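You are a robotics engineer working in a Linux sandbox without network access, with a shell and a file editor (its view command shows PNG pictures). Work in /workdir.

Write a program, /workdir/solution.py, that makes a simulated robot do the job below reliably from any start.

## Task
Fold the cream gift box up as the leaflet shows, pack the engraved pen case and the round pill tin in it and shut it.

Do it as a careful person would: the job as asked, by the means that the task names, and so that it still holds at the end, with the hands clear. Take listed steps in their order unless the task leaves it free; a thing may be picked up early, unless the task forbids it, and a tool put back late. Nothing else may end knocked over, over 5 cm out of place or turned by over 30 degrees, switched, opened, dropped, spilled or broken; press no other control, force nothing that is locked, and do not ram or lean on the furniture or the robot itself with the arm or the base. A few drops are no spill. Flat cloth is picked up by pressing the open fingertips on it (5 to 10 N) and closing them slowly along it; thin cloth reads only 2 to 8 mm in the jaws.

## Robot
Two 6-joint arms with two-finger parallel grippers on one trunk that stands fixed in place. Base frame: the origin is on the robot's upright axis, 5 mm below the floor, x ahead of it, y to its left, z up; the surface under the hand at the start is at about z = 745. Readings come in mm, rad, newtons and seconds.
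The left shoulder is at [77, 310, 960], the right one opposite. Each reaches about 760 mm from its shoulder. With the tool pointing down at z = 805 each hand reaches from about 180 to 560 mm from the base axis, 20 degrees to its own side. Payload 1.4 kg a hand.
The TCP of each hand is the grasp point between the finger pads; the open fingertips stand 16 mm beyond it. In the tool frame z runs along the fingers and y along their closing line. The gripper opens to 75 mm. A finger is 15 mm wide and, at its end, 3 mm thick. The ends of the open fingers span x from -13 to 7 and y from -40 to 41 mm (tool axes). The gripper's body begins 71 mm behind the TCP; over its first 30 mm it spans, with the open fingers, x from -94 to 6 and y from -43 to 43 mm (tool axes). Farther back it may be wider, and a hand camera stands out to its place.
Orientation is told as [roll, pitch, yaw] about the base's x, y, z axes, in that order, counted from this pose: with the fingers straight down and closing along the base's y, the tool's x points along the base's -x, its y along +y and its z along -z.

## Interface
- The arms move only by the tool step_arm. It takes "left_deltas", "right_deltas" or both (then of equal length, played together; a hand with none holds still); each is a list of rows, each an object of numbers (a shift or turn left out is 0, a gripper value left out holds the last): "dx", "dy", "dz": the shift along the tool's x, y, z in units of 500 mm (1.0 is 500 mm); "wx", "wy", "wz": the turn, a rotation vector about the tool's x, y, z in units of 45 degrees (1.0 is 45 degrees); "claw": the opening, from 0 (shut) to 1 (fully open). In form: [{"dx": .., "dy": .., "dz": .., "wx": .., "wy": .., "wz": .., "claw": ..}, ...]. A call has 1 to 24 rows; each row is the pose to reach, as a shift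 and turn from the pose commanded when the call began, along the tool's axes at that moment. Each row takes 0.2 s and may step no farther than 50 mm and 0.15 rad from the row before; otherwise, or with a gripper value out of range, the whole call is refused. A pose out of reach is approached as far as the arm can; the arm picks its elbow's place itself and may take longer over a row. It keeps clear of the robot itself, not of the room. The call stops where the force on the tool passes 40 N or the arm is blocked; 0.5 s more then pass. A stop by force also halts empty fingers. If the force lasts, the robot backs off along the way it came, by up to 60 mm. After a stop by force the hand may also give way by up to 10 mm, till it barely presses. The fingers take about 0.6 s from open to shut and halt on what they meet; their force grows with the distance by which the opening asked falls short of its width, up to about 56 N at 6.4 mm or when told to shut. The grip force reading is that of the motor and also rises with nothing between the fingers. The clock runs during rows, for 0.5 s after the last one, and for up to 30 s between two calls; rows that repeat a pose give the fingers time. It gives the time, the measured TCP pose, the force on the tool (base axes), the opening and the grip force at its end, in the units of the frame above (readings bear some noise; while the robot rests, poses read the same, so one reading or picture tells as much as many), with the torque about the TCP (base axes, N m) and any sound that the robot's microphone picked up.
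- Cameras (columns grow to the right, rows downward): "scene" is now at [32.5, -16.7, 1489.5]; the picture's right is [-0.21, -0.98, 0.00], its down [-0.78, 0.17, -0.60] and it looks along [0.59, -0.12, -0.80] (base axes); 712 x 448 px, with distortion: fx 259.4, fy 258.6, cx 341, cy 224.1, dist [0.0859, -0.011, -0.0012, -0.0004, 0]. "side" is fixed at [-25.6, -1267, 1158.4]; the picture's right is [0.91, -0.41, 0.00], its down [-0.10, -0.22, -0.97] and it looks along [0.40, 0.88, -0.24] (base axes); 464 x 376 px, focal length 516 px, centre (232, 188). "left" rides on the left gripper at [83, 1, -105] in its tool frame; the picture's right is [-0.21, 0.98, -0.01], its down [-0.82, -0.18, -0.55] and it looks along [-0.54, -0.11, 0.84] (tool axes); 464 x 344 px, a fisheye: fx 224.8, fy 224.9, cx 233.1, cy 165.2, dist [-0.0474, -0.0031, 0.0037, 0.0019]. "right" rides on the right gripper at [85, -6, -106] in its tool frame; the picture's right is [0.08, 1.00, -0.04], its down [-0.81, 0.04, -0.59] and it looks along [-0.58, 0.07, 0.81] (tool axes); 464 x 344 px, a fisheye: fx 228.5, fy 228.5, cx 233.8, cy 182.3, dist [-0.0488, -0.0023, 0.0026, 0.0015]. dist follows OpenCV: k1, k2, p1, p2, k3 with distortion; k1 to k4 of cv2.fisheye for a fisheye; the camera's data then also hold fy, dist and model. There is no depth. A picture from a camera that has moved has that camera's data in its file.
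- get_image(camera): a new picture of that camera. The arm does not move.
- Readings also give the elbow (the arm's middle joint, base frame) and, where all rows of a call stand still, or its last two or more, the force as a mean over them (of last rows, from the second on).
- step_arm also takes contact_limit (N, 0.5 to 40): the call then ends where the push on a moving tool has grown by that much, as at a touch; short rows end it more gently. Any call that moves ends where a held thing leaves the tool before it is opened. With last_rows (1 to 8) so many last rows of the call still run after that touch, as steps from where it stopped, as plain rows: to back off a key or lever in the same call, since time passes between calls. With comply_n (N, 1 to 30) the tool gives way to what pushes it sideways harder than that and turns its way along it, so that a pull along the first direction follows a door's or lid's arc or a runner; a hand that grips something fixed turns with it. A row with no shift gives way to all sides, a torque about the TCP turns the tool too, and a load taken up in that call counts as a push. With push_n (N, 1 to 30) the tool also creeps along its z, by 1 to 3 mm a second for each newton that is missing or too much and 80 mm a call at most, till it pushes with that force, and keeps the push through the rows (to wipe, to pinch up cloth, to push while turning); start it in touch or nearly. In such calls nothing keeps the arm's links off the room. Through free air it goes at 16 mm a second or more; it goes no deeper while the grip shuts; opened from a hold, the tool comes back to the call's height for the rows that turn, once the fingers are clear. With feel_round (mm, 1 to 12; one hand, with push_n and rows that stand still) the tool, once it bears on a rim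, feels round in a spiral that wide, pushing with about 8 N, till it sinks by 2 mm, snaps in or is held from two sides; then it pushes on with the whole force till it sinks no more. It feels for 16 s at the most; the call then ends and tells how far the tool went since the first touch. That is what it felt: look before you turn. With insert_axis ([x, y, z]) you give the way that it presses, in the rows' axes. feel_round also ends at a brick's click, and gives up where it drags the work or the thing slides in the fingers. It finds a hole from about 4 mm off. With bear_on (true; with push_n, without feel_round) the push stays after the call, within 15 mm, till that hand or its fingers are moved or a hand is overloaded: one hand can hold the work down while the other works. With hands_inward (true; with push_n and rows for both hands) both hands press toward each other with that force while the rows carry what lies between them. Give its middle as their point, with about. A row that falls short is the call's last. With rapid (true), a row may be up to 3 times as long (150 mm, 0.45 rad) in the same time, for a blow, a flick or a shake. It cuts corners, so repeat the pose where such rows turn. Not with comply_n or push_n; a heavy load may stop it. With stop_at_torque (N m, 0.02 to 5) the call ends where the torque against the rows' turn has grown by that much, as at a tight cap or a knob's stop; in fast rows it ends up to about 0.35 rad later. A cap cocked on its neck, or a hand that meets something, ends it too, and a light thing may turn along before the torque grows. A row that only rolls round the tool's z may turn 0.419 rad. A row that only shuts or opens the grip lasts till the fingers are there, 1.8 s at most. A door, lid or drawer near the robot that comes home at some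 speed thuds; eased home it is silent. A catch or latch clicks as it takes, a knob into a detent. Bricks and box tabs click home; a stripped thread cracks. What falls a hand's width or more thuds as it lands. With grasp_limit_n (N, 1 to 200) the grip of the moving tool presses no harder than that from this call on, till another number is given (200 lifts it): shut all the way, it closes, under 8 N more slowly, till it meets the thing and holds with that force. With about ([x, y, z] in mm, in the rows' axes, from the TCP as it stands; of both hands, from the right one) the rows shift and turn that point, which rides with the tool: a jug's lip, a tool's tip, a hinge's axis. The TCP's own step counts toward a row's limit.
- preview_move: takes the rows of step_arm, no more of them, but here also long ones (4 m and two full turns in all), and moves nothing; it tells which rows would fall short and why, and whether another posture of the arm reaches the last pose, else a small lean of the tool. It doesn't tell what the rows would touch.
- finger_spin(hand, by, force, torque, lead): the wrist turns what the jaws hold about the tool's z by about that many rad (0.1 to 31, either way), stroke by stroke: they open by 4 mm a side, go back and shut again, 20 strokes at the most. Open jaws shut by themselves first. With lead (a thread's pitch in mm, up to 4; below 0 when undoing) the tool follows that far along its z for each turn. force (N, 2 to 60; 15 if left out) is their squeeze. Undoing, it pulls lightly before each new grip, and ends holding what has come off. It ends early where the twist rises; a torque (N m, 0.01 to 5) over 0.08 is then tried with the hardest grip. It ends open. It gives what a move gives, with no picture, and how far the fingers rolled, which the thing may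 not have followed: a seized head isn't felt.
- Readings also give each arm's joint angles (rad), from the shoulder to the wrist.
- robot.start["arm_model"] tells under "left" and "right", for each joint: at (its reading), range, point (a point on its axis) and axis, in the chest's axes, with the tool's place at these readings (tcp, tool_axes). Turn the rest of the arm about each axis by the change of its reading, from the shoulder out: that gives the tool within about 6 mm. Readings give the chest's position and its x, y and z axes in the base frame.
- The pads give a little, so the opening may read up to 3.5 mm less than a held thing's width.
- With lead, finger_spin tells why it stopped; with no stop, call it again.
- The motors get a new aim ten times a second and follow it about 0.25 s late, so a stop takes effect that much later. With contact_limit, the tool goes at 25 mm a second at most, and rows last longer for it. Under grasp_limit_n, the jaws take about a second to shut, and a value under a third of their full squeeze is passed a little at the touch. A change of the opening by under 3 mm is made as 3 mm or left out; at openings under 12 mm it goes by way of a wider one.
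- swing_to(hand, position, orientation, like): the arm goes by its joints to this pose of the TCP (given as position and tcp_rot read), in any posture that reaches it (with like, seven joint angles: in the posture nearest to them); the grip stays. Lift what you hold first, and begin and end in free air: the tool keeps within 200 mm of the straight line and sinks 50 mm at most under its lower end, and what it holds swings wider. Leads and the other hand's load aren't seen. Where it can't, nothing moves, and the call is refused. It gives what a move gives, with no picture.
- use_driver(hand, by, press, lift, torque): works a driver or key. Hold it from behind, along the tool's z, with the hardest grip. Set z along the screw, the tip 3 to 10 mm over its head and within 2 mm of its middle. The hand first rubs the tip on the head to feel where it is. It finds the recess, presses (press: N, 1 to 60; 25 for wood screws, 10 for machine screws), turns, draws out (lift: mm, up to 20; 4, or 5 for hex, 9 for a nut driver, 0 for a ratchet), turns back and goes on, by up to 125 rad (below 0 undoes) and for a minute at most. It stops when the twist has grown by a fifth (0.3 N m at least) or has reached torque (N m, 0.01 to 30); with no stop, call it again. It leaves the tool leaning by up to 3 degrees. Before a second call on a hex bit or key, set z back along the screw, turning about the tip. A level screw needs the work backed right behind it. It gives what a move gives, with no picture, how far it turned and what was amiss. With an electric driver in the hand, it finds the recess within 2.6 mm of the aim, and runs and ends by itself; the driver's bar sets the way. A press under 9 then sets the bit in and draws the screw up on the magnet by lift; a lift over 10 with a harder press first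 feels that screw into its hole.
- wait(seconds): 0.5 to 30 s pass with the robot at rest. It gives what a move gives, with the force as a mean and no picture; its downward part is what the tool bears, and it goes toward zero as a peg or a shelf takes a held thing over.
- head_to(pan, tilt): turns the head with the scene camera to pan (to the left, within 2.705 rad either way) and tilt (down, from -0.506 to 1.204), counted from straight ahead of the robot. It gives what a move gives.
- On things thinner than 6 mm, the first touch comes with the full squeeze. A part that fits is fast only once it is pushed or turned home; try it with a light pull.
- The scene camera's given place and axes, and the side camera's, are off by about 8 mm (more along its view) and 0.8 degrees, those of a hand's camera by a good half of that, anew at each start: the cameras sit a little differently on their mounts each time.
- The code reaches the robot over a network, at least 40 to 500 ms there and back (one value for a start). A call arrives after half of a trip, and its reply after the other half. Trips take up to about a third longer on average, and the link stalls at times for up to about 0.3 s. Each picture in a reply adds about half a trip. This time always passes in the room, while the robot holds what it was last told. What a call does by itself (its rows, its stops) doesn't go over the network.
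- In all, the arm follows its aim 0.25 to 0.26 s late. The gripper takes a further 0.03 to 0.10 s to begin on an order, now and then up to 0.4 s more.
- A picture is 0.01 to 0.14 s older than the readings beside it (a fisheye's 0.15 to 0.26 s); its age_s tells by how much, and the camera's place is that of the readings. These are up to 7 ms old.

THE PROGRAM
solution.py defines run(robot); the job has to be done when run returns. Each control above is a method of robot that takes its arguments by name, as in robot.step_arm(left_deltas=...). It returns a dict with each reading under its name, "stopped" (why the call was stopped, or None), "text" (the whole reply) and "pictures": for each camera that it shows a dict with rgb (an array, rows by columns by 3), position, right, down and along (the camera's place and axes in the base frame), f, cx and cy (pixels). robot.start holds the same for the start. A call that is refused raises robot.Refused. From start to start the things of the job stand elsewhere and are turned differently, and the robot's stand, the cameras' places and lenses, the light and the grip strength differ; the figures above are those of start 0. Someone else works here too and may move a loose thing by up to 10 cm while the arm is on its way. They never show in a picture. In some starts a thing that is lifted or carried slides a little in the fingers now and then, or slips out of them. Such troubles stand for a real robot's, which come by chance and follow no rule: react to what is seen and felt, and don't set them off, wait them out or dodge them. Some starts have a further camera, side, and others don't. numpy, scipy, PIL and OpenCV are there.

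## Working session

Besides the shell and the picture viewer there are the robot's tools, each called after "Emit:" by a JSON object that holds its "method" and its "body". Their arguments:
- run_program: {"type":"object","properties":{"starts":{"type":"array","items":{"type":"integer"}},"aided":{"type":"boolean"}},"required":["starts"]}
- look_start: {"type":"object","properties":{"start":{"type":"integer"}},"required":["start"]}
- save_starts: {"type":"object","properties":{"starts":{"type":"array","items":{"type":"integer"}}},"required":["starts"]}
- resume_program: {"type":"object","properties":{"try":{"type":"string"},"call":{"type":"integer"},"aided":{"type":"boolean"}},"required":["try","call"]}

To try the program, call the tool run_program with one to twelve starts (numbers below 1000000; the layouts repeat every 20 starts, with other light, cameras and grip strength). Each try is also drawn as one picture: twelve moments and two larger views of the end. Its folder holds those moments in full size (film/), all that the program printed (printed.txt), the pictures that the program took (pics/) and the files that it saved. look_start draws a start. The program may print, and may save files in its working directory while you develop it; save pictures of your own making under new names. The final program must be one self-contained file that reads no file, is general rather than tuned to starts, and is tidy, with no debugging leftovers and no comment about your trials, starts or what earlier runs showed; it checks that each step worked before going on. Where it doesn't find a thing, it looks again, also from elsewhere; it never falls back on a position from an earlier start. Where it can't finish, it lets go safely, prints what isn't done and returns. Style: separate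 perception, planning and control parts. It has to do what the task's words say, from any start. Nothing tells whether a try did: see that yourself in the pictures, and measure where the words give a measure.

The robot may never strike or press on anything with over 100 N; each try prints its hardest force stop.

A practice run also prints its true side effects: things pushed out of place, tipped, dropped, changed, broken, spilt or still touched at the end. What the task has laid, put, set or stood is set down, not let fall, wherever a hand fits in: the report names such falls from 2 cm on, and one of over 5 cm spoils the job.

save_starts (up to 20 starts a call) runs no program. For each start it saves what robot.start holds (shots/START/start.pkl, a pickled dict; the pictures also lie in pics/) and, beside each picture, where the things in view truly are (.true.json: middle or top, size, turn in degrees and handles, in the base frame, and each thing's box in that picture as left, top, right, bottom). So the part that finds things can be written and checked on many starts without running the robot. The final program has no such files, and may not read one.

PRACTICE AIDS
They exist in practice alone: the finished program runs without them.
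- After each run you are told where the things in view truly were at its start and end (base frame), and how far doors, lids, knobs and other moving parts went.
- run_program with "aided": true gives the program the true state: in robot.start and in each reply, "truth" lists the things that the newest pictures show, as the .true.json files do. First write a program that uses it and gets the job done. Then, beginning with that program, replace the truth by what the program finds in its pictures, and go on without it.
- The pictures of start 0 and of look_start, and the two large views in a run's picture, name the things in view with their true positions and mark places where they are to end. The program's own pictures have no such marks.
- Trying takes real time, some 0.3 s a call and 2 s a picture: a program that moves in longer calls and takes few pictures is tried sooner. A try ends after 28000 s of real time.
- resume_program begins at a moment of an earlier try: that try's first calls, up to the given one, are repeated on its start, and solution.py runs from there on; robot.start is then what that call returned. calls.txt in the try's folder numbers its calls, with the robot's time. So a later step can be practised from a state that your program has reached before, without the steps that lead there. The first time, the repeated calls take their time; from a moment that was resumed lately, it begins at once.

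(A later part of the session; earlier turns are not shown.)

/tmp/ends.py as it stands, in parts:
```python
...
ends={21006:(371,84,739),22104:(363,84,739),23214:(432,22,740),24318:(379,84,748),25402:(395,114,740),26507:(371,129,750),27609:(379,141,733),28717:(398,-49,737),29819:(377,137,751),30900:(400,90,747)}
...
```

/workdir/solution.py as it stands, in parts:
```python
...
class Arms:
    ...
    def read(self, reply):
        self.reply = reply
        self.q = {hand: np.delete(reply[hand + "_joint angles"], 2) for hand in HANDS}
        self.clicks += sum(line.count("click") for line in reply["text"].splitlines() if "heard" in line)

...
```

View /tmp/a.png

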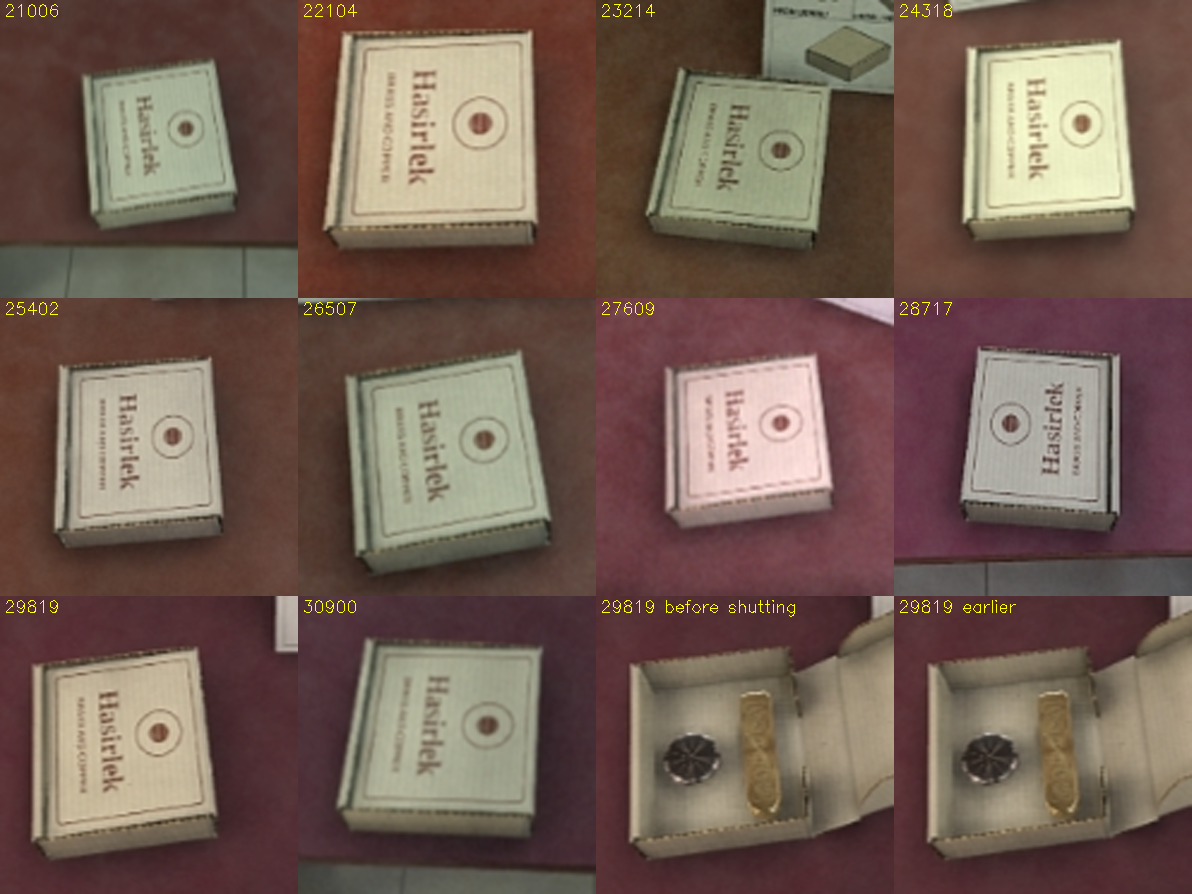

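Emit:
{"method": "run_program", "body": {"starts": [31001,32103,33205,34308,35410,36511,37612,38713,39815,40916]}}

```text
start 31001: the program ran to its end; ended at 1465 s after 650 calls; force stops 0; side effects: none; picture: runs/086_start31001/film.png
truly, at the start (base frame, mm): cream gift box middle [377.0, -3.0, 738.0], turned -165.0 degrees; engraved pen case middle [360.0, -444.0, 747.0], turned -81.0 degrees; cream gift box inside top [377.0, -4.0, 740.0], turned -165.0 degrees; round pill tin middle [403.0, 318.0, 747.0], turned 134.0 degrees; cream gift box front wall middle [347.0, 107.0, 738.0], turned to -0.0 degrees (shut 90.0, open 0.0); cream gift box wall top middle [340.0, 135.0, 738.0], turned to -0.0 degrees (shut 90.0, open 0.0); cream gift box inner wall middle [332.0, 163.0, 738.0], turned to -0.0 degrees (shut 90.0, open 0.0); cream gift box right front ear middle [219.0, 75.0, 738.0], turned to -0.0 degrees (shut 90.0, open 0.0); cream gift box right back ear middle [279.0, -146.0, 738.0], turned to 0.0 degrees (shut 90.0, open 0.0); cream gift box left front ear middle [474.0, 144.0, 738.0], turned to -0.0 degrees (shut 90.0, open 0.0); cream gift box right side middle [249.0, -37.0, 738.0], turned to 0.0 degrees (shut 90.0, open 0.0); cream gift box back wall middle [406.0, -112.0, 738.0], turned to -0.0 degrees (shut 90.0, open 0.0); cream gift box right lid wing middle [318.0, -252.0, 738.0], turned to 0.0 degrees (shut 90.0, open 0.0); cream gift box lid middle [435.0, -217.0, 738.0], turned to 0.0 degrees (shut 90.0, open 0.0); cream gift box left side middle [505.0, 32.0, 738.0], turned to 0.0 degrees (shut 90.0, open 0.0); cream gift box lid flap middle [462.0, -317.0, 738.0], turned to 0.0 degrees (shut 90.0, open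 0.0)
truly, at the end (base frame, mm): cream gift box middle [394.0, 23.0, 738.0], turned 179.0 degrees; engraved pen case middle [396.0, -19.0, 750.0], turned -1.0 degrees; cream gift box inside top [394.0, 21.0, 740.0], turned 179.0 degrees; round pill tin middle [393.0, 55.0, 750.0], turned 134.0 degrees; cream gift box wall top middle [396.0, 107.0, 791.0], turned to 81.3 degrees (shut 90.0, open 0.0)
truly, parts that move: cream gift box front wall turns from 90 (shut) to 0 (open) degrees: -0 at the start, -0.7 to 90.7 on the way, 89.5 at the end; cream gift box wall top turns from 90 (shut) to 0 (open) degrees: -0 at the start, -0.6 to 101.9 on the way, 81.3 at the end; cream gift box inner wall turns from 90 (shut) to 0 (open) degrees: -0 at the start, -0 to 109.9 on the way, 97.9 at the end; cream gift box right front ear turns from 90 (shut) to 0 (open) degrees: -0 at the start, -22.4 to 156.4 on the way, 89.6 at the end; cream gift box right back ear turns from 90 (shut) to 0 (open) degrees: 0 at the start, -19 to 156.7 on the way, 89.9 at the end; cream gift box left front ear turns from 90 (shut) to 0 (open) degrees: -0 at the start, -16.6 to 156.7 on the way, 89.6 at the end; cream gift box right side turns from 90 (shut) to 0 (open) degrees: 0 at the start, 0 to 144.4 on the way, 89.6 at the end; cream gift box back wall turns from 90 (shut) to 0 (open) degrees: -0 at the start, -0.7 to 90.5 on the way, 87.8 at the end
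The box is folded, packed and shut.

start 32103: the program ran to its end; ended at 1593 s after 678 calls; force stops 0; side effects: none; picture: runs/086_start32103/film.png
truly, at the start (base frame, mm): cream gift box middle [450.0, -80.0, 746.0], turned -157.0 degrees; engraved pen case middle [426.0, -457.0, 754.0], turned 108.0 degrees; cream gift box inside top [451.0, -81.0, 747.0], turned -157.0 degrees; round pill tin middle [548.0, 293.0, 755.0], turned 129.0 degrees; cream gift box right back ear middle [385.0, -239.0, 746.0], turned to 0.0 degrees (shut 90.0, open 0.0); cream gift box inner wall middle [378.0, 91.0, 746.0], turned to -0.0 degrees (shut 90.0, open 0.0); cream gift box wall top middle [390.0, 63.0, 746.0], turned to -0.0 degrees (shut 90.0, open 0.0); cream gift box right side middle [338.0, -126.0, 746.0], turned to 0.0 degrees (shut 90.0, open 0.0); cream gift box front wall middle [402.0, 34.0, 746.0], turned to -0.0 degrees (shut 90.0, open 0.0); cream gift box right front ear middle [291.0, -15.0, 746.0], turned to -0.0 degrees (shut 90.0, open 0.0); cream gift box right lid wing middle [442.0, -349.0, 746.0], turned to 0.0 degrees (shut 90.0, open 0.0); cream gift box back wall middle [498.0, -194.0, 746.0], turned to -0.0 degrees (shut 90.0, open 0.0); cream gift box left front ear middle [515.0, 79.0, 746.0], turned to -0.0 degrees (shut 90.0, open 0.0); cream gift box lid middle [543.0, -303.0, 746.0], turned to 0.0 degrees (shut 90.0, open 0.0); cream gift box left back ear middle [609.0, -145.0, 746.0], turned to 0.0 degrees (shut 90.0, open 0.0); cream gift box left side middle [562.0, -33.0, 746.0], turned to 0.0 degrees (shut 90.0, open 0.0)
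truly, at the end (base frame, mm): cream gift box middle [389.0, 66.0, 746.0], turned -176.0 degrees; engraved pen case middle [388.0, 22.0, 757.0], turned -176.0 degrees; cream gift box inside top [389.0, 64.0, 747.0], turned -176.0 degrees; round pill tin middle [383.0, 97.0, 758.0], turned 130.0 degrees; cream gift box wall top middle [382.0, 159.0, 802.0], turned to 80.7 degrees (shut 90.0, open 0.0); cream gift box front wall middle [382.0, 162.0, 774.0], turned to 89.6 degrees (shut 90.0, open 0.0); cream gift box left front ear middle [447.0, 163.0, 774.0], turned to 89.6 degrees (shut 90.0, open 0.0); cream gift box inner wall middle [382.0, 155.0, 775.0], turned to 98.5 degrees (shut 90.0, open 0.0); cream gift box lid flap middle [383.0, 151.0, 771.0], turned to 86.2 degrees (shut 90.0, open 0.0); cream gift box right front ear middle [317.0, 154.0, 774.0], turned to 89.6 degrees (shut 90.0, open 0.0)
truly, parts that move: cream gift box right back ear turns from 90 (shut) to 0 (open) degrees: 0 at the start, -34.8 to 157.1 on the way, 89.9 at the end; cream gift box inner wall turns from 90 (shut) to 0 (open) degrees: -0 at the start, -0 to 107.7 on the way, 98.5 at the end; cream gift box wall top turns from 90 (shut) to 0 (open) degrees: -0 at the start, -0.3 to 102.1 on the way, 80.7 at the end; cream gift box right side turns from 90 (shut) to 0 (open) degrees: 0 at the start, 0 to 148.5 on the way, 89.6 at the end; cream gift box front wall turns from 90 (shut) to 0 (open) degrees: -0 at the start, -0.1 to 90.4 on the way, 89.6 at the end; cream gift box right front ear turns from 90 (shut) to 0 (open) degrees: -0 at the start, -35 to 156.5 on the way, 89.6 at the end; cream gift box right lid wing turns from 90 (shut) to 0 (open) degrees: 0 at the start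, 0 to 164.3 on the way, 93.4 at the end; cream gift box back wall turns from 90 (shut) to 0 (open) degrees: -0 at the start, -0.9 to 90.4 on the way, 88.4 at the end
The box is folded, packed and shut.

start 33205: the program ran to its end; ended at 1680 s after 732 calls; force stops 0; side effects: none; picture: runs/086_start33205/film.png
truly, at the start (base frame, mm): cream gift box middle [483.0, 115.0, 744.0], turned -178.0 degrees; engraved pen case middle [570.0, -352.0, 753.0], turned -76.0 degrees; cream gift box inside top [483.0, 113.0, 746.0], turned -178.0 degrees; round pill tin middle [433.0, 456.0, 753.0], turned 110.0 degrees; cream gift box right front ear middle [358.0, 225.0, 744.0], turned to -0.0 degrees (shut 90.0, open 0.0); cream gift box right side middle [361.0, 112.0, 744.0], turned to 0.0 degrees (shut 90.0, open 0.0); cream gift box front wall middle [480.0, 229.0, 744.0], turned to -0.0 degrees (shut 90.0, open 0.0); cream gift box wall top middle [479.0, 258.0, 744.0], turned to -0.0 degrees (shut 90.0, open 0.0); cream gift box inner wall middle [478.0, 287.0, 744.0], turned to -0.0 degrees (shut 90.0, open 0.0); cream gift box right back ear middle [364.0, -2.0, 744.0], turned to 0.0 degrees (shut 90.0, open 0.0); cream gift box back wall middle [486.0, 1.0, 744.0], turned to -0.0 degrees (shut 90.0, open 0.0); cream gift box left front ear middle [602.0, 232.0, 744.0], turned to -0.0 degrees (shut 90.0, open 0.0); cream gift box left side middle [605.0, 118.0, 744.0], turned to 0.0 degrees (shut 90.0, open 0.0); cream gift box lid flap middle [492.0, -212.0, 744.0], turned to 0.0 degrees (shut 90.0, open 0.0); cream gift box right lid wing middle [377.0, -114.0, 744.0], turned to 0.0 degrees (shut 90.0, open 0.0); cream gift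 box left back ear middle [608.0, 5.0, 744.0], turned to 0.0 degrees (shut 90.0, open 0.0)
truly, at the end (base frame, mm): cream gift box middle [400.0, 125.0, 744.0], turned -179.0 degrees; engraved pen case middle [395.0, 85.0, 756.0], turned 1.0 degrees; cream gift box inside top [400.0, 124.0, 746.0], turned -179.0 degrees; round pill tin middle [397.0, 153.0, 756.0], turned 112.0 degrees; cream gift box wall top middle [398.0, 210.0, 796.0], turned to 80.8 degrees (shut 90.0, open 0.0); cream gift box front wall middle [398.0, 213.0, 770.0], turned to 89.5 degrees (shut 90.0, open 0.0); cream gift box inner wall middle [398.0, 206.0, 771.0], turned to 98.3 degrees (shut 90.0, open 0.0); cream gift box right front ear middle [331.0, 209.0, 770.0], turned to 89.6 degrees (shut 90.0, open 0.0); cream gift box left front ear middle [465.0, 212.0, 770.0], turned to 89.6 degrees (shut 90.0, open 0.0); cream gift box lid flap middle [398.0, 202.0, 768.0], turned to 85.5 degrees (shut 90.0, open 0.0); cream gift box lid middle [400.0, 118.0, 792.0], turned to 94.4 degrees (shut 90.0, open 0.0)
truly, parts that move: cream gift box right front ear turns from 90 (shut) to 0 (open) degrees: -0 at the start, -26.4 to 157.2 on the way, 89.6 at the end; cream gift box right side turns from 90 (shut) to 0 (open) degrees: 0 at the start, 0 to 145.6 on the way, 89.6 at the end; cream gift box front wall turns from 90 (shut) to 0 (open) degrees: -0 at the start, -0.7 to 90.6 on the way, 89.5 at the end; cream gift box wall top turns from 90 (shut) to 0 (open) degrees: -0 at the start, -1.9 to 100.1 on the way, 80.8 at the end; cream gift box inner wall turns from 90 (shut) to 0 (open) degrees: -0 at the start, -0 to 107.1 on the way, 98.3 at the end; cream gift box right back ear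 turns from 90 (shut) to 0 (open) degrees: 0 at the start, -26.4 to 156.3 on the way, 89.9 at the end; cream gift box back wall turns from 90 (shut) to 0 (open) degrees: -0 at the start, -1 to 90.5 on the way, 87.9 at the end; cream gift box left front ear turns from 90 (shut) to 0 (open) degrees: -0 at the start, -30.7 to 156.1 on the way, 89.6 at the end
The box is folded, packed and shut.

start 34308: the program ran to its end; ended at 1764 s after 760 calls; force stops 0; side effects: none; picture: runs/086_start34308/film.png
truly, at the start (base frame, mm): cream gift box middle [479.0, 101.0, 732.0], turned -163.0 degrees; engraved pen case middle [406.0, -266.0, 741.0], turned -13.0 degrees; cream gift box inside top [480.0, 100.0, 734.0], turned -163.0 degrees; round pill tin middle [687.0, 258.0, 740.0], turned 152.0 degrees; cream gift box right lid wing middle [434.0, -150.0, 732.0], turned to 0.0 degrees (shut 90.0, open 0.0); cream gift box right back ear middle [391.0, -45.0, 732.0], turned to 0.0 degrees (shut 90.0, open 0.0); cream gift box lid middle [545.0, -112.0, 732.0], turned to 0.0 degrees (shut 90.0, open 0.0); cream gift box back wall middle [513.0, -8.0, 732.0], turned to -0.0 degrees (shut 90.0, open 0.0); cream gift box right front ear middle [322.0, 176.0, 732.0], turned to -0.0 degrees (shut 90.0, open 0.0); cream gift box right side middle [357.0, 64.0, 732.0], turned to 0.0 degrees (shut 90.0, open 0.0); cream gift box lid flap middle [576.0, -212.0, 732.0], turned to 0.0 degrees (shut 90.0, open 0.0); cream gift box front wall middle [445.0, 211.0, 732.0], turned to -0.0 degrees (shut 90.0, open 0.0); cream gift box wall top middle [437.0, 237.0, 732.0], turned to -0.0 degrees (shut 90.0, open 0.0); cream gift box inner wall middle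 [429.0, 263.0, 732.0], turned to -0.0 degrees (shut 90.0, open 0.0); cream gift box left lid wing middle [659.0, -81.0, 732.0], turned to 0.0 degrees (shut 90.0, open 0.0); cream gift box left back ear middle [635.0, 30.0, 732.0], turned to 0.0 degrees (shut 90.0, open 0.0)
truly, at the end (base frame, mm): cream gift box middle [433.0, 125.0, 732.0], turned -177.0 degrees; engraved pen case middle [436.0, 82.0, 744.0], turned 3.0 degrees; cream gift box inside top [433.0, 124.0, 734.0], turned -177.0 degrees; round pill tin middle [428.0, 152.0, 743.0], turned 154.0 degrees; cream gift box wall top middle [429.0, 212.0, 781.0], turned to 80.5 degrees (shut 90.0, open 0.0); cream gift box front wall middle [429.0, 216.0, 757.0], turned to 89.5 degrees (shut 90.0, open 0.0); cream gift box inner wall middle [429.0, 209.0, 758.0], turned to 98.5 degrees (shut 90.0, open 0.0); cream gift box right front ear middle [357.0, 209.0, 757.0], turned to 89.6 degrees (shut 90.0, open 0.0); cream gift box lid flap middle [430.0, 204.0, 754.0], turned to 85.1 degrees (shut 90.0, open 0.0); cream gift box left front ear middle [502.0, 216.0, 757.0], turned to 89.6 degrees (shut 90.0, open 0.0); cream gift box lid middle [434.0, 118.0, 778.0], turned to 94.6 degrees (shut 90.0, open 0.0)
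truly, parts that move: cream gift box right lid wing turns from 90 (shut) to 0 (open) degrees: 0 at the start, 0 to 166.7 on the way, 93.7 at the end; cream gift box right back ear turns from 90 (shut) to 0 (open) degrees: 0 at the start, -26.9 to 157 on the way, 89.9 at the end; cream gift box lid turns from 90 (shut) to 0 (open) degrees: 0 at the start, -2 to 94.6 on the way, 94.6 at the end; cream gift box back wall turns from 90 (shut) to 0 (open) degrees: -0 at the start, -1.1 to 90.5 on the way, 87.6 at the end; cream gift box right front ear turns from 90 (shut) to 0 (open) degrees: -0 at the start, -26.9 to 156.4 on the way, 89.6 at the end; cream gift box right side turns from 90 (shut) to 0 (open) degrees: 0 at the start, 0 to 145.8 on the way, 89.6 at the end; cream gift box lid flap turns from 90 (shut) to 0 (open) degrees: 0 at the start, 0 to 103.4 on the way, 85.1 at the end; cream gift box front wall turns from 90 (shut) to 0 (open) degrees: -0 at the start, -0.2 to 90.7 on the way, 89.5 at the end
The box is folded, packed and shut.

start 35410: the program ran to its end; ended at 1782 s after 669 calls; force stops 0; side effects: none; picture: runs/086_start35410/film.png
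truly, at the start (base frame, mm): cream gift box middle [330.0, 62.0, 737.0], turned 169.0 degrees; engraved pen case middle [503.0, -383.0, 746.0], turned -63.0 degrees; cream gift box inside top [329.0, 60.0, 739.0], turned 169.0 degrees; round pill tin middle [405.0, 443.0, 746.0], turned -128.0 degrees; cream gift box lid flap middle [263.0, -277.0, 737.0], turned to 0.0 degrees (shut 90.0, open 0.0); cream gift box left lid wing middle [389.0, -193.0, 737.0], turned to 0.0 degrees (shut 90.0, open 0.0); cream gift box lid middle [284.0, -169.0, 737.0], turned to 0.0 degrees (shut 90.0, open 0.0); cream gift box inner wall middle [364.0, 235.0, 737.0], turned to -0.0 degrees (shut 90.0, open 0.0); cream gift box right front ear middle [238.0, 202.0, 737.0], turned to -0.0 degrees (shut 90.0, open 0.0); cream gift box wall top middle [358.0, 208.0, 737.0], turned to -0.0 degrees (shut 90.0, open 0.0); cream gift box right lid wing middle [178.0, -151.0, 737.0], turned to 0.0 degrees (shut 90.0, open 0.0); cream gift box front wall middle [353.0, 180.0, 737.0], turned to -0.0 degrees (shut 90.0, open 0.0)
truly, at the end (base frame, mm): cream gift box middle [379.0, 81.0, 737.0], turned 179.0 degrees; engraved pen case middle [374.0, 40.0, 749.0], turned -1.0 degrees; cream gift box inside top [379.0, 79.0, 739.0], turned 179.0 degrees; round pill tin middle [377.0, 112.0, 749.0], turned -129.0 degrees; cream gift box wall top middle [381.0, 173.0, 788.0], turned to 81.3 degrees (shut 90.0, open 0.0); cream gift box front wall middle [381.0, 176.0, 763.0], turned to 89.5 degrees (shut 90.0, open 0.0); cream gift box inner wall middle [381.0, 169.0, 764.0], turned to 97.9 degrees (shut 90.0, open 0.0); cream gift box left front ear middle [446.0, 172.0, 763.0],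 turned to 89.6 degrees (shut 90.0, open 0.0); cream gift box right front ear middle [317.0, 174.0, 763.0], turned to 89.6 degrees (shut 90.0, open 0.0); cream gift box lid flap middle [381.0, 165.0, 760.0], turned to 85.3 degrees (shut 90.0, open 0.0)
truly, parts that move: cream gift box lid flap turns from 90 (shut) to 0 (open) degrees: 0 at the start, 0 to 102.7 on the way, 85.3 at the end; cream gift box left lid wing turns from 90 (shut) to 0 (open) degrees: 0 at the start, 0 to 172 on the way, 98.2 at the end; cream gift box lid turns from 90 (shut) to 0 (open) degrees: 0 at the start, -2.2 to 94.4 on the way, 94.4 at the end; cream gift box inner wall turns from 90 (shut) to 0 (open) degrees: -0 at the start, -0 to 108.5 on the way, 97.9 at the end; cream gift box right front ear turns from 90 (shut) to 0 (open) degrees: -0 at the start, -17.6 to 156.7 on the way, 89.6 at the end; cream gift box wall top turns from 90 (shut) to 0 (open) degrees: -0 at the start, -0.7 to 104.6 on the way, 81.3 at the end; cream gift box right lid wing turns from 90 (shut) to 0 (open) degrees: 0 at the start, 0 to 167.6 on the way, 96.7 at the end; cream gift box front wall turns from 90 (shut) to 0 (open) degrees: -0 at the start, -0.5 to 90.7 on the way, 89.5 at the end
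The box is folded, packed and shut.

start 36511: the program ran to its end; ended at 1634 s after 666 calls; force stops 0; side effects: none; picture: runs/086_start36511/film.png
truly, at the start (base frame, mm): cream gift box middle [435.0, -7.0, 745.0], turned 152.0 degrees; engraved pen case middle [516.0, -359.0, 753.0], turned -171.0 degrees; cream gift box inside top [434.0, -9.0, 746.0], turned 152.0 degrees; round pill tin middle [591.0, 289.0, 753.0], turned -37.0 degrees; cream gift box lid middle [328.0, -206.0, 745.0], turned to 0.0 degrees (shut 90.0, open 0.0); cream gift box right lid wing middle [232.0, -158.0, 745.0], turned to 0.0 degrees (shut 90.0, open 0.0); cream gift box back wall middle [380.0, -109.0, 745.0], turned to -0.0 degrees (shut 90.0, open 0.0); cream gift box right back ear middle [277.0, -53.0, 745.0], turned to 0.0 degrees (shut 90.0, open 0.0); cream gift box lid flap middle [278.0, -299.0, 745.0], turned to 0.0 degrees (shut 90.0, open 0.0); cream gift box left lid wing middle [421.0, -259.0, 745.0], turned to 0.0 degrees (shut 90.0, open 0.0); cream gift box left back ear middle [484.0, -164.0, 745.0], turned to 0.0 degrees (shut 90.0, open 0.0); cream gift box right side middle [331.0, 49.0, 745.0], turned to 0.0 degrees (shut 90.0, open 0.0); cream gift box left side middle [539.0, -63.0, 745.0], turned to 0.0 degrees (shut 90.0, open 0.0); cream gift box right front ear middle [386.0, 152.0, 745.0], turned to -0.0 degrees (shut 90.0, open 0.0); cream gift box front wall middle [489.0, 95.0, 745.0], turned to -0.0 degrees (shut 90.0, open 0.0); cream gift box wall top middle [502.0, 118.0, 745.0], turned to -0.0 degrees (shut 90.0, open 0.0)
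truly, at the end (base frame, mm): cream gift box middle [395.0, 114.0, 745.0], turned 179.0 degrees; engraved pen case middle [390.0, 73.0, 756.0], turned 178.0 degrees; cream gift box inside top [395.0, 112.0, 746.0], turned 179.0 degrees; round pill tin middle [395.0, 149.0, 756.0], turned -132.0 degrees; cream gift box wall top middle [396.0, 202.0, 793.0], turned to 81.0 degrees (shut 90.0, open 0.0); cream gift box front wall middle [396.0, 206.0, 769.0], turned to 89.5 degrees (shut 90.0, open 0.0); cream gift box inner wall middle [396.0, 199.0, 770.0], turned to 98.0 degrees (shut 90.0, open 0.0); cream gift box right front ear middle [331.0, 203.0, 769.0], turned to 89.6 degrees (shut 90.0, open 0.0); cream gift box left front ear middle [462.0, 201.0, 769.0], turned to 89.6 degrees (shut 90.0, open 0.0); cream gift box lid flap middle [396.0, 194.0, 766.0], turned to 85.0 degrees (shut 90.0, open 0.0); cream gift box lid middle [394.0, 107.0, 789.0], turned to 94.6 degrees (shut 90.0, open 0.0)
truly, parts that move: cream gift box lid turns from 90 (shut) to 0 (open) degrees: 0 at the start, -2.2 to 94.6 on the way, 94.6 at the end; cream gift box right lid wing turns from 90 (shut) to 0 (open) degrees: 0 at the start, 0 to 171.4 on the way, 96.4 at the end; cream gift box back wall turns from 90 (shut) to 0 (open) degrees: -0 at the start, -0.6 to 90.5 on the way, 87.5 at the end; cream gift box right back ear turns from 90 (shut) to 0 (open) degrees: 0 at the start, -27.5 to 157.1 on the way, 89.8 at the end; cream gift box lid flap turns from 90 (shut) to 0 (open) degrees: 0 at the start, 0 to 102.1 on the way, 85 at the end; cream gift box left lid wing turns from 90 (shut) to 0 (open) degrees: 0 at the start, 0 to 166 on the way, 94.1 at the end; cream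 gift box left back ear turns from 90 (shut) to 0 (open) degrees: 0 at the start, -8.1 to 153.1 on the way, 89.8 at the end; cream gift box right side turns from 90 (shut) to 0 (open) degrees: 0 at the start, 0 to 146 on the way, 89.5 at the end
The box is folded, packed and shut.

start 37612: the program ran to its end; ended at 1758 s after 709 calls; force stops 0; side effects: none; picture: runs/086_start37612/film.png
truly, at the start (base frame, mm): cream gift box middle [352.0, 49.0, 737.0], turned 152.0 degrees; engraved pen case middle [470.0, -336.0, 745.0], turned 19.0 degrees; cream gift box inside top [351.0, 47.0, 738.0], turned 152.0 degrees; round pill tin middle [460.0, 440.0, 745.0], turned 37.0 degrees; cream gift box back wall middle [297.0, -52.0, 737.0], turned to -0.0 degrees (shut 90.0, open 0.0); cream gift box right front ear middle [305.0, 206.0, 737.0], turned to -0.0 degrees (shut 90.0, open 0.0); cream gift box inner wall middle [431.0, 196.0, 737.0], turned to 0.0 degrees (shut 90.0, open 0.0); cream gift box left back ear middle [399.0, -106.0, 737.0], turned to 0.0 degrees (shut 90.0, open 0.0); cream gift box wall top middle [419.0, 173.0, 737.0], turned to -0.0 degrees (shut 90.0, open 0.0); cream gift box lid middle [245.0, -148.0, 737.0], turned to 0.0 degrees (shut 90.0, open 0.0); cream gift box front wall middle [406.0, 150.0, 737.0], turned to -0.0 degrees (shut 90.0, open 0.0); cream gift box left lid wing middle [337.0, -201.0, 737.0], turned to 0.0 degrees (shut 90.0, open 0.0); cream gift box right back ear middle [196.0, 3.0, 737.0], turned to 0.0 degrees (shut 90.0, open 0.0); cream gift box left side middle [454.0, -6.0, 737.0], turned to 0.0 degrees (shut 90.0, open 0.0); cream gift box right lid wing middle [151.0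, -101.0, 737.0], turned to 0.0 degrees (shut 90.0, open 0.0); cream gift box right side middle [250.0, 104.0, 737.0], turned to 0.0 degrees (shut 90.0, open 0.0)
truly, at the end (base frame, mm): cream gift box middle [367.0, 122.0, 737.0], turned -171.0 degrees; engraved pen case middle [369.0, 82.0, 748.0], turned 9.0 degrees; cream gift box inside top [367.0, 121.0, 738.0], turned -171.0 degrees; round pill tin middle [358.0, 153.0, 748.0], turned 45.0 degrees; cream gift box wall top middle [353.0, 209.0, 784.0], turned to 80.5 degrees (shut 90.0, open 0.0); cream gift box left front ear middle [416.0, 220.0, 760.0], turned to 89.6 degrees (shut 90.0, open 0.0); cream gift box front wall middle [352.0, 213.0, 760.0], turned to 89.5 degrees (shut 90.0, open 0.0); cream gift box inner wall middle [353.0, 206.0, 761.0], turned to 98.5 degrees (shut 90.0, open 0.0); cream gift box lid flap middle [354.0, 201.0, 758.0], turned to 85.2 degrees (shut 90.0, open 0.0); cream gift box right front ear middle [289.0, 199.0, 760.0], turned to 89.6 degrees (shut 90.0, open 0.0)
truly, parts that move: cream gift box back wall turns from 90 (shut) to 0 (open) degrees: -0 at the start, -0.6 to 90.5 on the way, 87.6 at the end; cream gift box right front ear turns from 90 (shut) to 0 (open) degrees: -0 at the start, -18.7 to 156.4 on the way, 89.6 at the end; cream gift box inner wall turns from 90 (shut) to 0 (open) degrees: 0 at the start, 0 to 109.7 on the way, 98.5 at the end; cream gift box left back ear turns from 90 (shut) to 0 (open) degrees: 0 at the start, -17.3 to 150.6 on the way, 90 at the end; cream gift box wall top turns from 90 (shut) to 0 (open) degrees: -0 at the start, -1.6 to 102.1 on the way, 80.5 at the end; cream gift box lid turns from 90 (shut) to 0 (open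) degrees: 0 at the start, -2.5 to 94.6 on the way, 94.6 at the end; cream gift box front wall turns from 90 (shut) to 0 (open) degrees: -0 at the start, -0.7 to 91.5 on the way, 89.5 at the end; cream gift box left lid wing turns from 90 (shut) to 0 (open) degrees: 0 at the start, 0 to 166.2 on the way, 95.1 at the end
The box is folded, packed and shut.

start 38713: the program ran to its end; ended at 1509 s after 656 calls; force stops 0; side effects: none; picture: runs/086_start38713/film.png
truly, at the start (base frame, mm): cream gift box middle [387.0, 42.0, 739.0], turned 161.0 degrees; engraved pen case middle [414.0, -369.0, 748.0], turned -3.0 degrees; cream gift box inside top [387.0, 41.0, 741.0], turned 161.0 degrees; round pill tin middle [481.0, 361.0, 747.0], turned -28.0 degrees; cream gift box right side middle [277.0, 81.0, 739.0], turned to 0.0 degrees (shut 90.0, open 0.0); cream gift box right front ear middle [312.0, 182.0, 739.0], turned to -0.0 degrees (shut 90.0, open 0.0); cream gift box front wall middle [424.0, 146.0, 739.0], turned to -0.0 degrees (shut 90.0, open 0.0); cream gift box wall top middle [434.0, 174.0, 739.0], turned to -0.0 degrees (shut 90.0, open 0.0); cream gift box right back ear middle [241.0, -21.0, 739.0], turned to 0.0 degrees (shut 90.0, open 0.0); cream gift box inner wall middle [443.0, 202.0, 739.0], turned to -0.0 degrees (shut 90.0, open 0.0); cream gift box lid middle [317.0, -159.0, 739.0], turned to 0.0 degrees (shut 90.0, open 0.0); cream gift box back wall middle [351.0, -61.0, 739.0], turned to -0.0 degrees (shut 90.0, open 0.0); cream gift box right lid wing middle [215.0, -127.0, 739.0], turned to 0.0 degrees (shut 90.0, open 0.0); cream gift box lid flap middle [284.0, -253.0, 739.0], turned to 0.0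 degrees (shut 90.0, open 0.0); cream gift box left lid wing middle [416.0, -198.0, 739.0], turned to 0.0 degrees (shut 90.0, open 0.0); cream gift box left side middle [498.0, 4.0, 739.0], turned to 0.0 degrees (shut 90.0, open 0.0)
truly, at the end (base frame, mm): cream gift box middle [366.0, 70.0, 739.0], turned 179.0 degrees; engraved pen case middle [363.0, 32.0, 751.0], turned -1.0 degrees; cream gift box inside top [366.0, 69.0, 741.0], turned 179.0 degrees; round pill tin middle [365.0, 101.0, 750.0], turned -29.0 degrees; cream gift box wall top middle [368.0, 150.0, 794.0], turned to 80.9 degrees (shut 90.0, open 0.0); cream gift box front wall middle [368.0, 153.0, 766.0], turned to 89.5 degrees (shut 90.0, open 0.0); cream gift box inner wall middle [368.0, 146.0, 768.0], turned to 98.3 degrees (shut 90.0, open 0.0); cream gift box left front ear middle [430.0, 149.0, 767.0], turned to 89.6 degrees (shut 90.0, open 0.0)
truly, parts that move: cream gift box right side turns from 90 (shut) to 0 (open) degrees: 0 at the start, 0 to 146 on the way, 89.5 at the end; cream gift box right front ear turns from 90 (shut) to 0 (open) degrees: -0 at the start, -27.3 to 156.6 on the way, 89.6 at the end; cream gift box front wall turns from 90 (shut) to 0 (open) degrees: -0 at the start, -0.5 to 90.5 on the way, 89.5 at the end; cream gift box wall top turns from 90 (shut) to 0 (open) degrees: -0 at the start, -0.4 to 102 on the way, 80.9 at the end; cream gift box right back ear turns from 90 (shut) to 0 (open) degrees: 0 at the start, -27.1 to 157.1 on the way, 90.2 at the end; cream gift box inner wall turns from 90 (shut) to 0 (open) degrees: -0 at the start, -0 to 105.5 on the way, 98.3 at the end; cream gift box lid turns from 90 (shut) to 0 (open) degrees: 0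 at the start, -2 to 93.5 on the way, 93.5 at the end; cream gift box back wall turns from 90 (shut) to 0 (open) degrees: -0 at the start, -1.2 to 90.5 on the way, 88.2 at the end
The box is folded, packed and shut.

start 39815: the program ran to its end; ended at 1728 s after 695 calls; force stops 0; side effects: none; picture: runs/086_start39815/film.png
truly, at the start (base frame, mm): cream gift box middle [444.0, -12.0, 742.0], turned 165.0 degrees; engraved pen case middle [352.0, -460.0, 750.0], turned 52.0 degrees; cream gift box inside top [444.0, -14.0, 743.0], turned 165.0 degrees; round pill tin middle [488.0, 357.0, 750.0], turned 110.0 degrees; cream gift box lid middle [384.0, -241.0, 742.0], turned to 0.0 degrees (shut 90.0, open 0.0); cream gift box right lid wing middle [268.0, -214.0, 742.0], turned to 0.0 degrees (shut 90.0, open 0.0); cream gift box right front ear middle [351.0, 140.0, 742.0], turned to -0.0 degrees (shut 90.0, open 0.0); cream gift box back wall middle [413.0, -129.0, 742.0], turned to -0.0 degrees (shut 90.0, open 0.0); cream gift box right back ear middle [289.0, -96.0, 742.0], turned to 0.0 degrees (shut 90.0, open 0.0); cream gift box lid flap middle [355.0, -349.0, 742.0], turned to 0.0 degrees (shut 90.0, open 0.0); cream gift box right side middle [319.0, 21.0, 742.0], turned to 0.0 degrees (shut 90.0, open 0.0); cream gift box left lid wing middle [498.0, -275.0, 742.0], turned to 0.0 degrees (shut 90.0, open 0.0); cream gift box front wall middle [475.0, 105.0, 742.0], turned to -0.0 degrees (shut 90.0, open 0.0); cream gift box wall top middle [483.0, 133.0, 742.0], turned to -0.0 degrees (shut 90.0, open 0.0); cream gift box inner wall middle [490.0, 160.0, 742.0], turned to 0.0 degrees (shut 90.0, open 0.0); cream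 gift box left back ear middle [538.0, -162.0, 742.0], turned to 0.0 degrees (shut 90.0, open 0.0)
truly, at the end (base frame, mm): cream gift box middle [371.0, 69.0, 742.0], turned 180.0 degrees; engraved pen case middle [368.0, 24.0, 753.0], turned 0.0 degrees; cream gift box inside top [371.0, 67.0, 743.0], turned 180.0 degrees; round pill tin middle [366.0, 103.0, 753.0], turned 110.0 degrees; cream gift box wall top middle [371.0, 162.0, 793.0], turned to 81.5 degrees (shut 90.0, open 0.0); cream gift box front wall middle [371.0, 165.0, 767.0], turned to 89.5 degrees (shut 90.0, open 0.0); cream gift box inner wall middle [371.0, 158.0, 768.0], turned to 97.6 degrees (shut 90.0, open 0.0); cream gift box left front ear middle [444.0, 161.0, 767.0], turned to 89.6 degrees (shut 90.0, open 0.0); cream gift box lid flap middle [371.0, 153.0, 765.0], turned to 85.4 degrees (shut 90.0, open 0.0); cream gift box right front ear middle [299.0, 162.0, 767.0], turned to 89.6 degrees (shut 90.0, open 0.0)
truly, parts that move: cream gift box lid turns from 90 (shut) to 0 (open) degrees: 0 at the start, -1.9 to 94.4 on the way, 94.4 at the end; cream gift box right lid wing turns from 90 (shut) to 0 (open) degrees: 0 at the start, 0 to 169.5 on the way, 95.8 at the end; cream gift box right front ear turns from 90 (shut) to 0 (open) degrees: -0 at the start, -28.4 to 156.8 on the way, 89.6 at the end; cream gift box back wall turns from 90 (shut) to 0 (open) degrees: -0 at the start, -1.1 to 90.5 on the way, 87.7 at the end; cream gift box right back ear turns from 90 (shut) to 0 (open) degrees: 0 at the start, -28.5 to 156.3 on the way, 89.9 at the end; cream gift box lid flap turns from 90 (shut) to 0 (open) degrees: 0 at the start, 0 to 102.4 on the way, 85.4 at the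 end; cream gift box right side turns from 90 (shut) to 0 (open) degrees: 0 at the start, 0 to 146.9 on the way, 89.6 at the end; cream gift box left lid wing turns from 90 (shut) to 0 (open) degrees: 0 at the start, 0 to 163.7 on the way, 92.5 at the end
The box is folded, packed and shut.

start 40916: the program ran to its end; ended at 1703 s after 692 calls; force stops 0; side effects: none; picture: runs/086_start40916/film.png
truly, at the start (base frame, mm): cream gift box middle [332.0, 33.0, 748.0], turned -146.0 degrees; engraved pen case middle [336.0, -359.0, 756.0], turned -16.0 degrees; cream gift box inside top [333.0, 31.0, 749.0], turned -146.0 degrees; round pill tin middle [483.0, 320.0, 756.0], turned 128.0 degrees; cream gift box right lid wing middle [361.0, -211.0, 748.0], turned to 0.0 degrees (shut 90.0, open 0.0); cream gift box right back ear middle [292.0, -126.0, 748.0], turned to 0.0 degrees (shut 90.0, open 0.0); cream gift box lid middle [452.0, -147.0, 748.0], turned to 0.0 degrees (shut 90.0, open 0.0); cream gift box front wall middle [271.0, 125.0, 748.0], turned to -0.0 degrees (shut 90.0, open 0.0); cream gift box wall top middle [255.0, 148.0, 748.0], turned to -0.0 degrees (shut 90.0, open 0.0); cream gift box back wall middle [393.0, -59.0, 748.0], turned to -0.0 degrees (shut 90.0, open 0.0); cream gift box inner wall middle [239.0, 172.0, 748.0], turned to -0.0 degrees (shut 90.0, open 0.0); cream gift box left front ear middle [371.0, 192.0, 748.0], turned to -0.0 degrees (shut 90.0, open 0.0); cream gift box lid flap middle [507.0, -231.0, 748.0], turned to 0.0 degrees (shut 90.0, open 0.0); cream gift box left side middle [433.0, 100.0, 748.0], turned to 0.0 degrees (shut 90.0, open 0.0); cream gift box right side middle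 [231.0, -34.0, 748.0], turned to 0.0 degrees (shut 90.0, open 0.0); cream gift box right front ear middle [170.0, 58.0, 748.0], turned to -0.0 degrees (shut 90.0, open 0.0)
truly, at the end (base frame, mm): cream gift box middle [376.0, 62.0, 748.0], turned 180.0 degrees; engraved pen case middle [373.0, 23.0, 759.0], turned 0.0 degrees; cream gift box inside top [376.0, 60.0, 749.0], turned 180.0 degrees; round pill tin middle [376.0, 93.0, 759.0], turned 126.0 degrees; cream gift box wall top middle [376.0, 144.0, 799.0], turned to 81.1 degrees (shut 90.0, open 0.0); cream gift box front wall middle [376.0, 147.0, 773.0], turned to 89.5 degrees (shut 90.0, open 0.0); cream gift box inner wall middle [376.0, 140.0, 774.0], turned to 98.0 degrees (shut 90.0, open 0.0); cream gift box left front ear middle [443.0, 144.0, 773.0], turned to 89.6 degrees (shut 90.0, open 0.0); cream gift box lid flap middle [376.0, 136.0, 771.0], turned to 85.1 degrees (shut 90.0, open 0.0); cream gift box right front ear middle [310.0, 144.0, 773.0], turned to 89.6 degrees (shut 90.0, open 0.0)
truly, parts that move: cream gift box right lid wing turns from 90 (shut) to 0 (open) degrees: 0 at the start, 0 to 166.2 on the way, 94.6 at the end; cream gift box right back ear turns from 90 (shut) to 0 (open) degrees: 0 at the start, -37.2 to 157 on the way, 89.9 at the end; cream gift box lid turns from 90 (shut) to 0 (open) degrees: 0 at the start, -1.7 to 94.6 on the way, 94.6 at the end; cream gift box front wall turns from 90 (shut) to 0 (open) degrees: -0 at the start, -0.2 to 90.6 on the way, 89.5 at the end; cream gift box wall top turns from 90 (shut) to 0 (open) degrees: -0 at the start, -1.1 to 103 on the way, 81.1 at the end; cream gift box back wall turns from 90 (shut) to 0 (open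) degrees: -0 at the start, -0.7 to 90.5 on the way, 87.7 at the end; cream gift box inner wall turns from 90 (shut) to 0 (open) degrees: -0 at the start, -0 to 108.3 on the way, 98 at the end; cream gift box left front ear turns from 90 (shut) to 0 (open) degrees: -0 at the start, -27.6 to 156.3 on the way, 89.6 at the end
The box is folded, packed and shut.
```

```bash
cd /workdir && cat /tmp/ends.py && ls runs | tail -25 && cmp solution.py dev/final.py && echo same
```

```text
import glob,json,sys,numpy as np,cv2
ends={21006:(371,84,739),22104:(363,84,739),23214:(432,22,740),24318:(379,84,748),25402:(395,114,740),26507:(371,129,750),27609:(379,141,733),28717:(398,-49,737),29819:(377,137,751),30900:(400,90,747)}
def crop(f,p,label,half=62,S=2.4):
    im=cv2.imread(f); js=sorted(glob.glob(f.rsplit('/',1)[0]+'/*_scene.json'))[-1]; c=json.load(open(js))
    d=np.array(p)+[0,0,25]-np.array(c['position']); z=d@c['along']
    u,v=c['cx']+c['f']*(d@c['right'])/z, c['cy']+c['f']*(d@c['down'])/z
    o=cv2.resize(cv2.getRectSubPix(im,(2*half,2*half),(float(u),float(v))),None,fx=S,fy=S,interpolation=cv2.INTER_CUBIC)
    cv2.putText(o,label,(4,16),0,0.55,(0,255,255),1); return o
ims=[crop(sorted(glob.glob(f'085_start{s}/pics/*_scene.png'))[-1],p,str(s)) for s,p in ends.items()]
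L=sorted(glob.glob('085_start29819/pics/*_scene.png'))
ims+=[crop(L[-4],ends[29819],'29819 before shutting'),crop(L[-6],ends[29819],'29819 earlier')]
cv2.imwrite('/tmp/a.png',np.vstack([np.hstack(ims[i:i+4]) for i in (0,4,8)]))
084_start16511
084_start17613
084_start18715
084_start19816
084_start20918
085_start21006
085_start22104
085_start23214
085_start24318
085_start25402
085_start26507
085_start27609
085_start28717
085_start29819
085_start30900
086_start31001
086_start32103
086_start33205
086_start34308
086_start35410
086_start36511
086_start37612
086_start38713
086_start39815
086_start40916
same
```

```bash
cd /workdir && for d in runs/08[56]_start*; do [ -d $d ] && { echo "== $d: calls $(wc -l < $d/calls.txt) pics $(ls $d/pics/*.png | wc -l)"; cat $d/printed.txt | head -5; }; done; ls runs/086_start31001; head -30 runs/086_start31001/calls.txt
```

```text
== runs/085_start21006: calls 648 pics 93
The box is folded, packed and shut.
== runs/085_start22104: calls 764 pics 110
The box is folded, packed and shut.
== runs/085_start23214: calls 747 pics 109
The box is folded, packed and shut.
== runs/085_start24318: calls 701 pics 102
The box is folded, packed and shut.
== runs/085_start25402: calls 671 pics 97
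The box is folded, packed and shut.
== runs/085_start26507: calls 720 pics 112
The box is folded, packed and shut.
== runs/085_start27609: calls 763 pics 110
The box is folded, packed and shut.
== runs/085_start28717: calls 739 pics 102
The box is folded, packed and shut.
== runs/085_start29819: calls 808 pics 118
The box is folded, packed and shut.
== runs/085_start30900: calls 722 pics 103
The box is folded, packed and shut.
== runs/086_start31001: calls 650 pics 94
The box is folded, packed and shut.
== runs/086_start32103: calls 678 pics 98
The box is folded, packed and shut.
== runs/086_start33205: calls 732 pics 107
The box is folded, packed and shut.
== runs/086_start34308: calls 760 pics 110
The box is folded, packed and shut.
== runs/086_start35410: calls 669 pics 97
The box is folded, packed and shut.
== runs/086_start36511: calls 666 pics 95
The box is folded, packed and shut.
== runs/086_start37612: calls 709 pics 99
The box is folded, packed and shut.
== runs/086_start38713: calls 656 pics 95
The box is folded, packed and shut.
== runs/086_start39815: calls 695 pics 99
The box is folded, packed and shut.
== runs/086_start40916: calls 692 pics 102
The box is folded, packed and shut.
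calls.txt
film
film.png
pics
printed.txt
solution.py
1 4.2 s step_arm
2 5.0 s swing_to
3 8.7 s step_arm
4 9.5 s swing_to
5 10.3 s swing_to
6 11.0 s swing_to
7 12.2 s head_to
8 13.8 s wait
9 13.8 s get_image
10 21.0 s step_arm
11 22.1 s wait
12 22.1 s get_image
13 25.9 s step_arm
14 27.0 s wait
15 27.0 s get_image
16 32.1 s step_arm
17 33.1 s wait
18 33.2 s get_image
19 36.8 s step_arm
20 37.8 s wait
21 37.9 s get_image
22 41.9 s step_arm
23 43.0 s wait
24 43.0 s get_image
25 48.6 s step_arm
26 49.4 s step_arm
27 50.4 s wait
28 50.5 s get_image
29 54.9 s step_arm
30 56.0 s wait
```

```bash
cd /workdir/runs && python3 - <<'E'
s=open('/tmp/ends.py').read()
import re
s=re.sub(r'ends=\{.*\}\n','ends={31001:(394,23,738),32103:(389,66,746),33205:(400,125,744),34308:(433,125,732),35410:(379,81,737),36511:(395,114,745),37612:(367,122,737),38713:(366,70,739),39815:(371,69,742),40916:(376,62,748)}\n',s,1)
s=s.replace('085','086').replace('29819','31001')
open('/tmp/ends86.py','w').write(s)
E
python3 /tmp/ends86.py && echo ok; cd /workdir; grep -n "def .*pick\|def .*pack\|def .*place\|def .*carry\|def .*fetch\|def .*grasp\|def .*stow" solution.py
```

```text
ok
302:    def placed(self, origin, yaw):
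389:    def placed(self, centre, yaw):
1063:        def pose(angle, lift, span, gap, force=0.0, place=place, grip=pointing(-EZ, sign * EX)):
1259:def base_spots(*places):
1333:def to_carry(goal, box):
1386:def packed(thing, box):
1403:    def __init__(self, box, places):
1516:    def screen(self, strokes, places):
1539:    def stands(self, places):
1546:    def better_places(self, step):
2082:        def carry(way, down):
2140:    def carry_out(self, strokes, perform, expected, mishaps=()):
2289:    def pack(self):<stdin>:3: DeprecationWarning: 'count' is passed as positional argument
```

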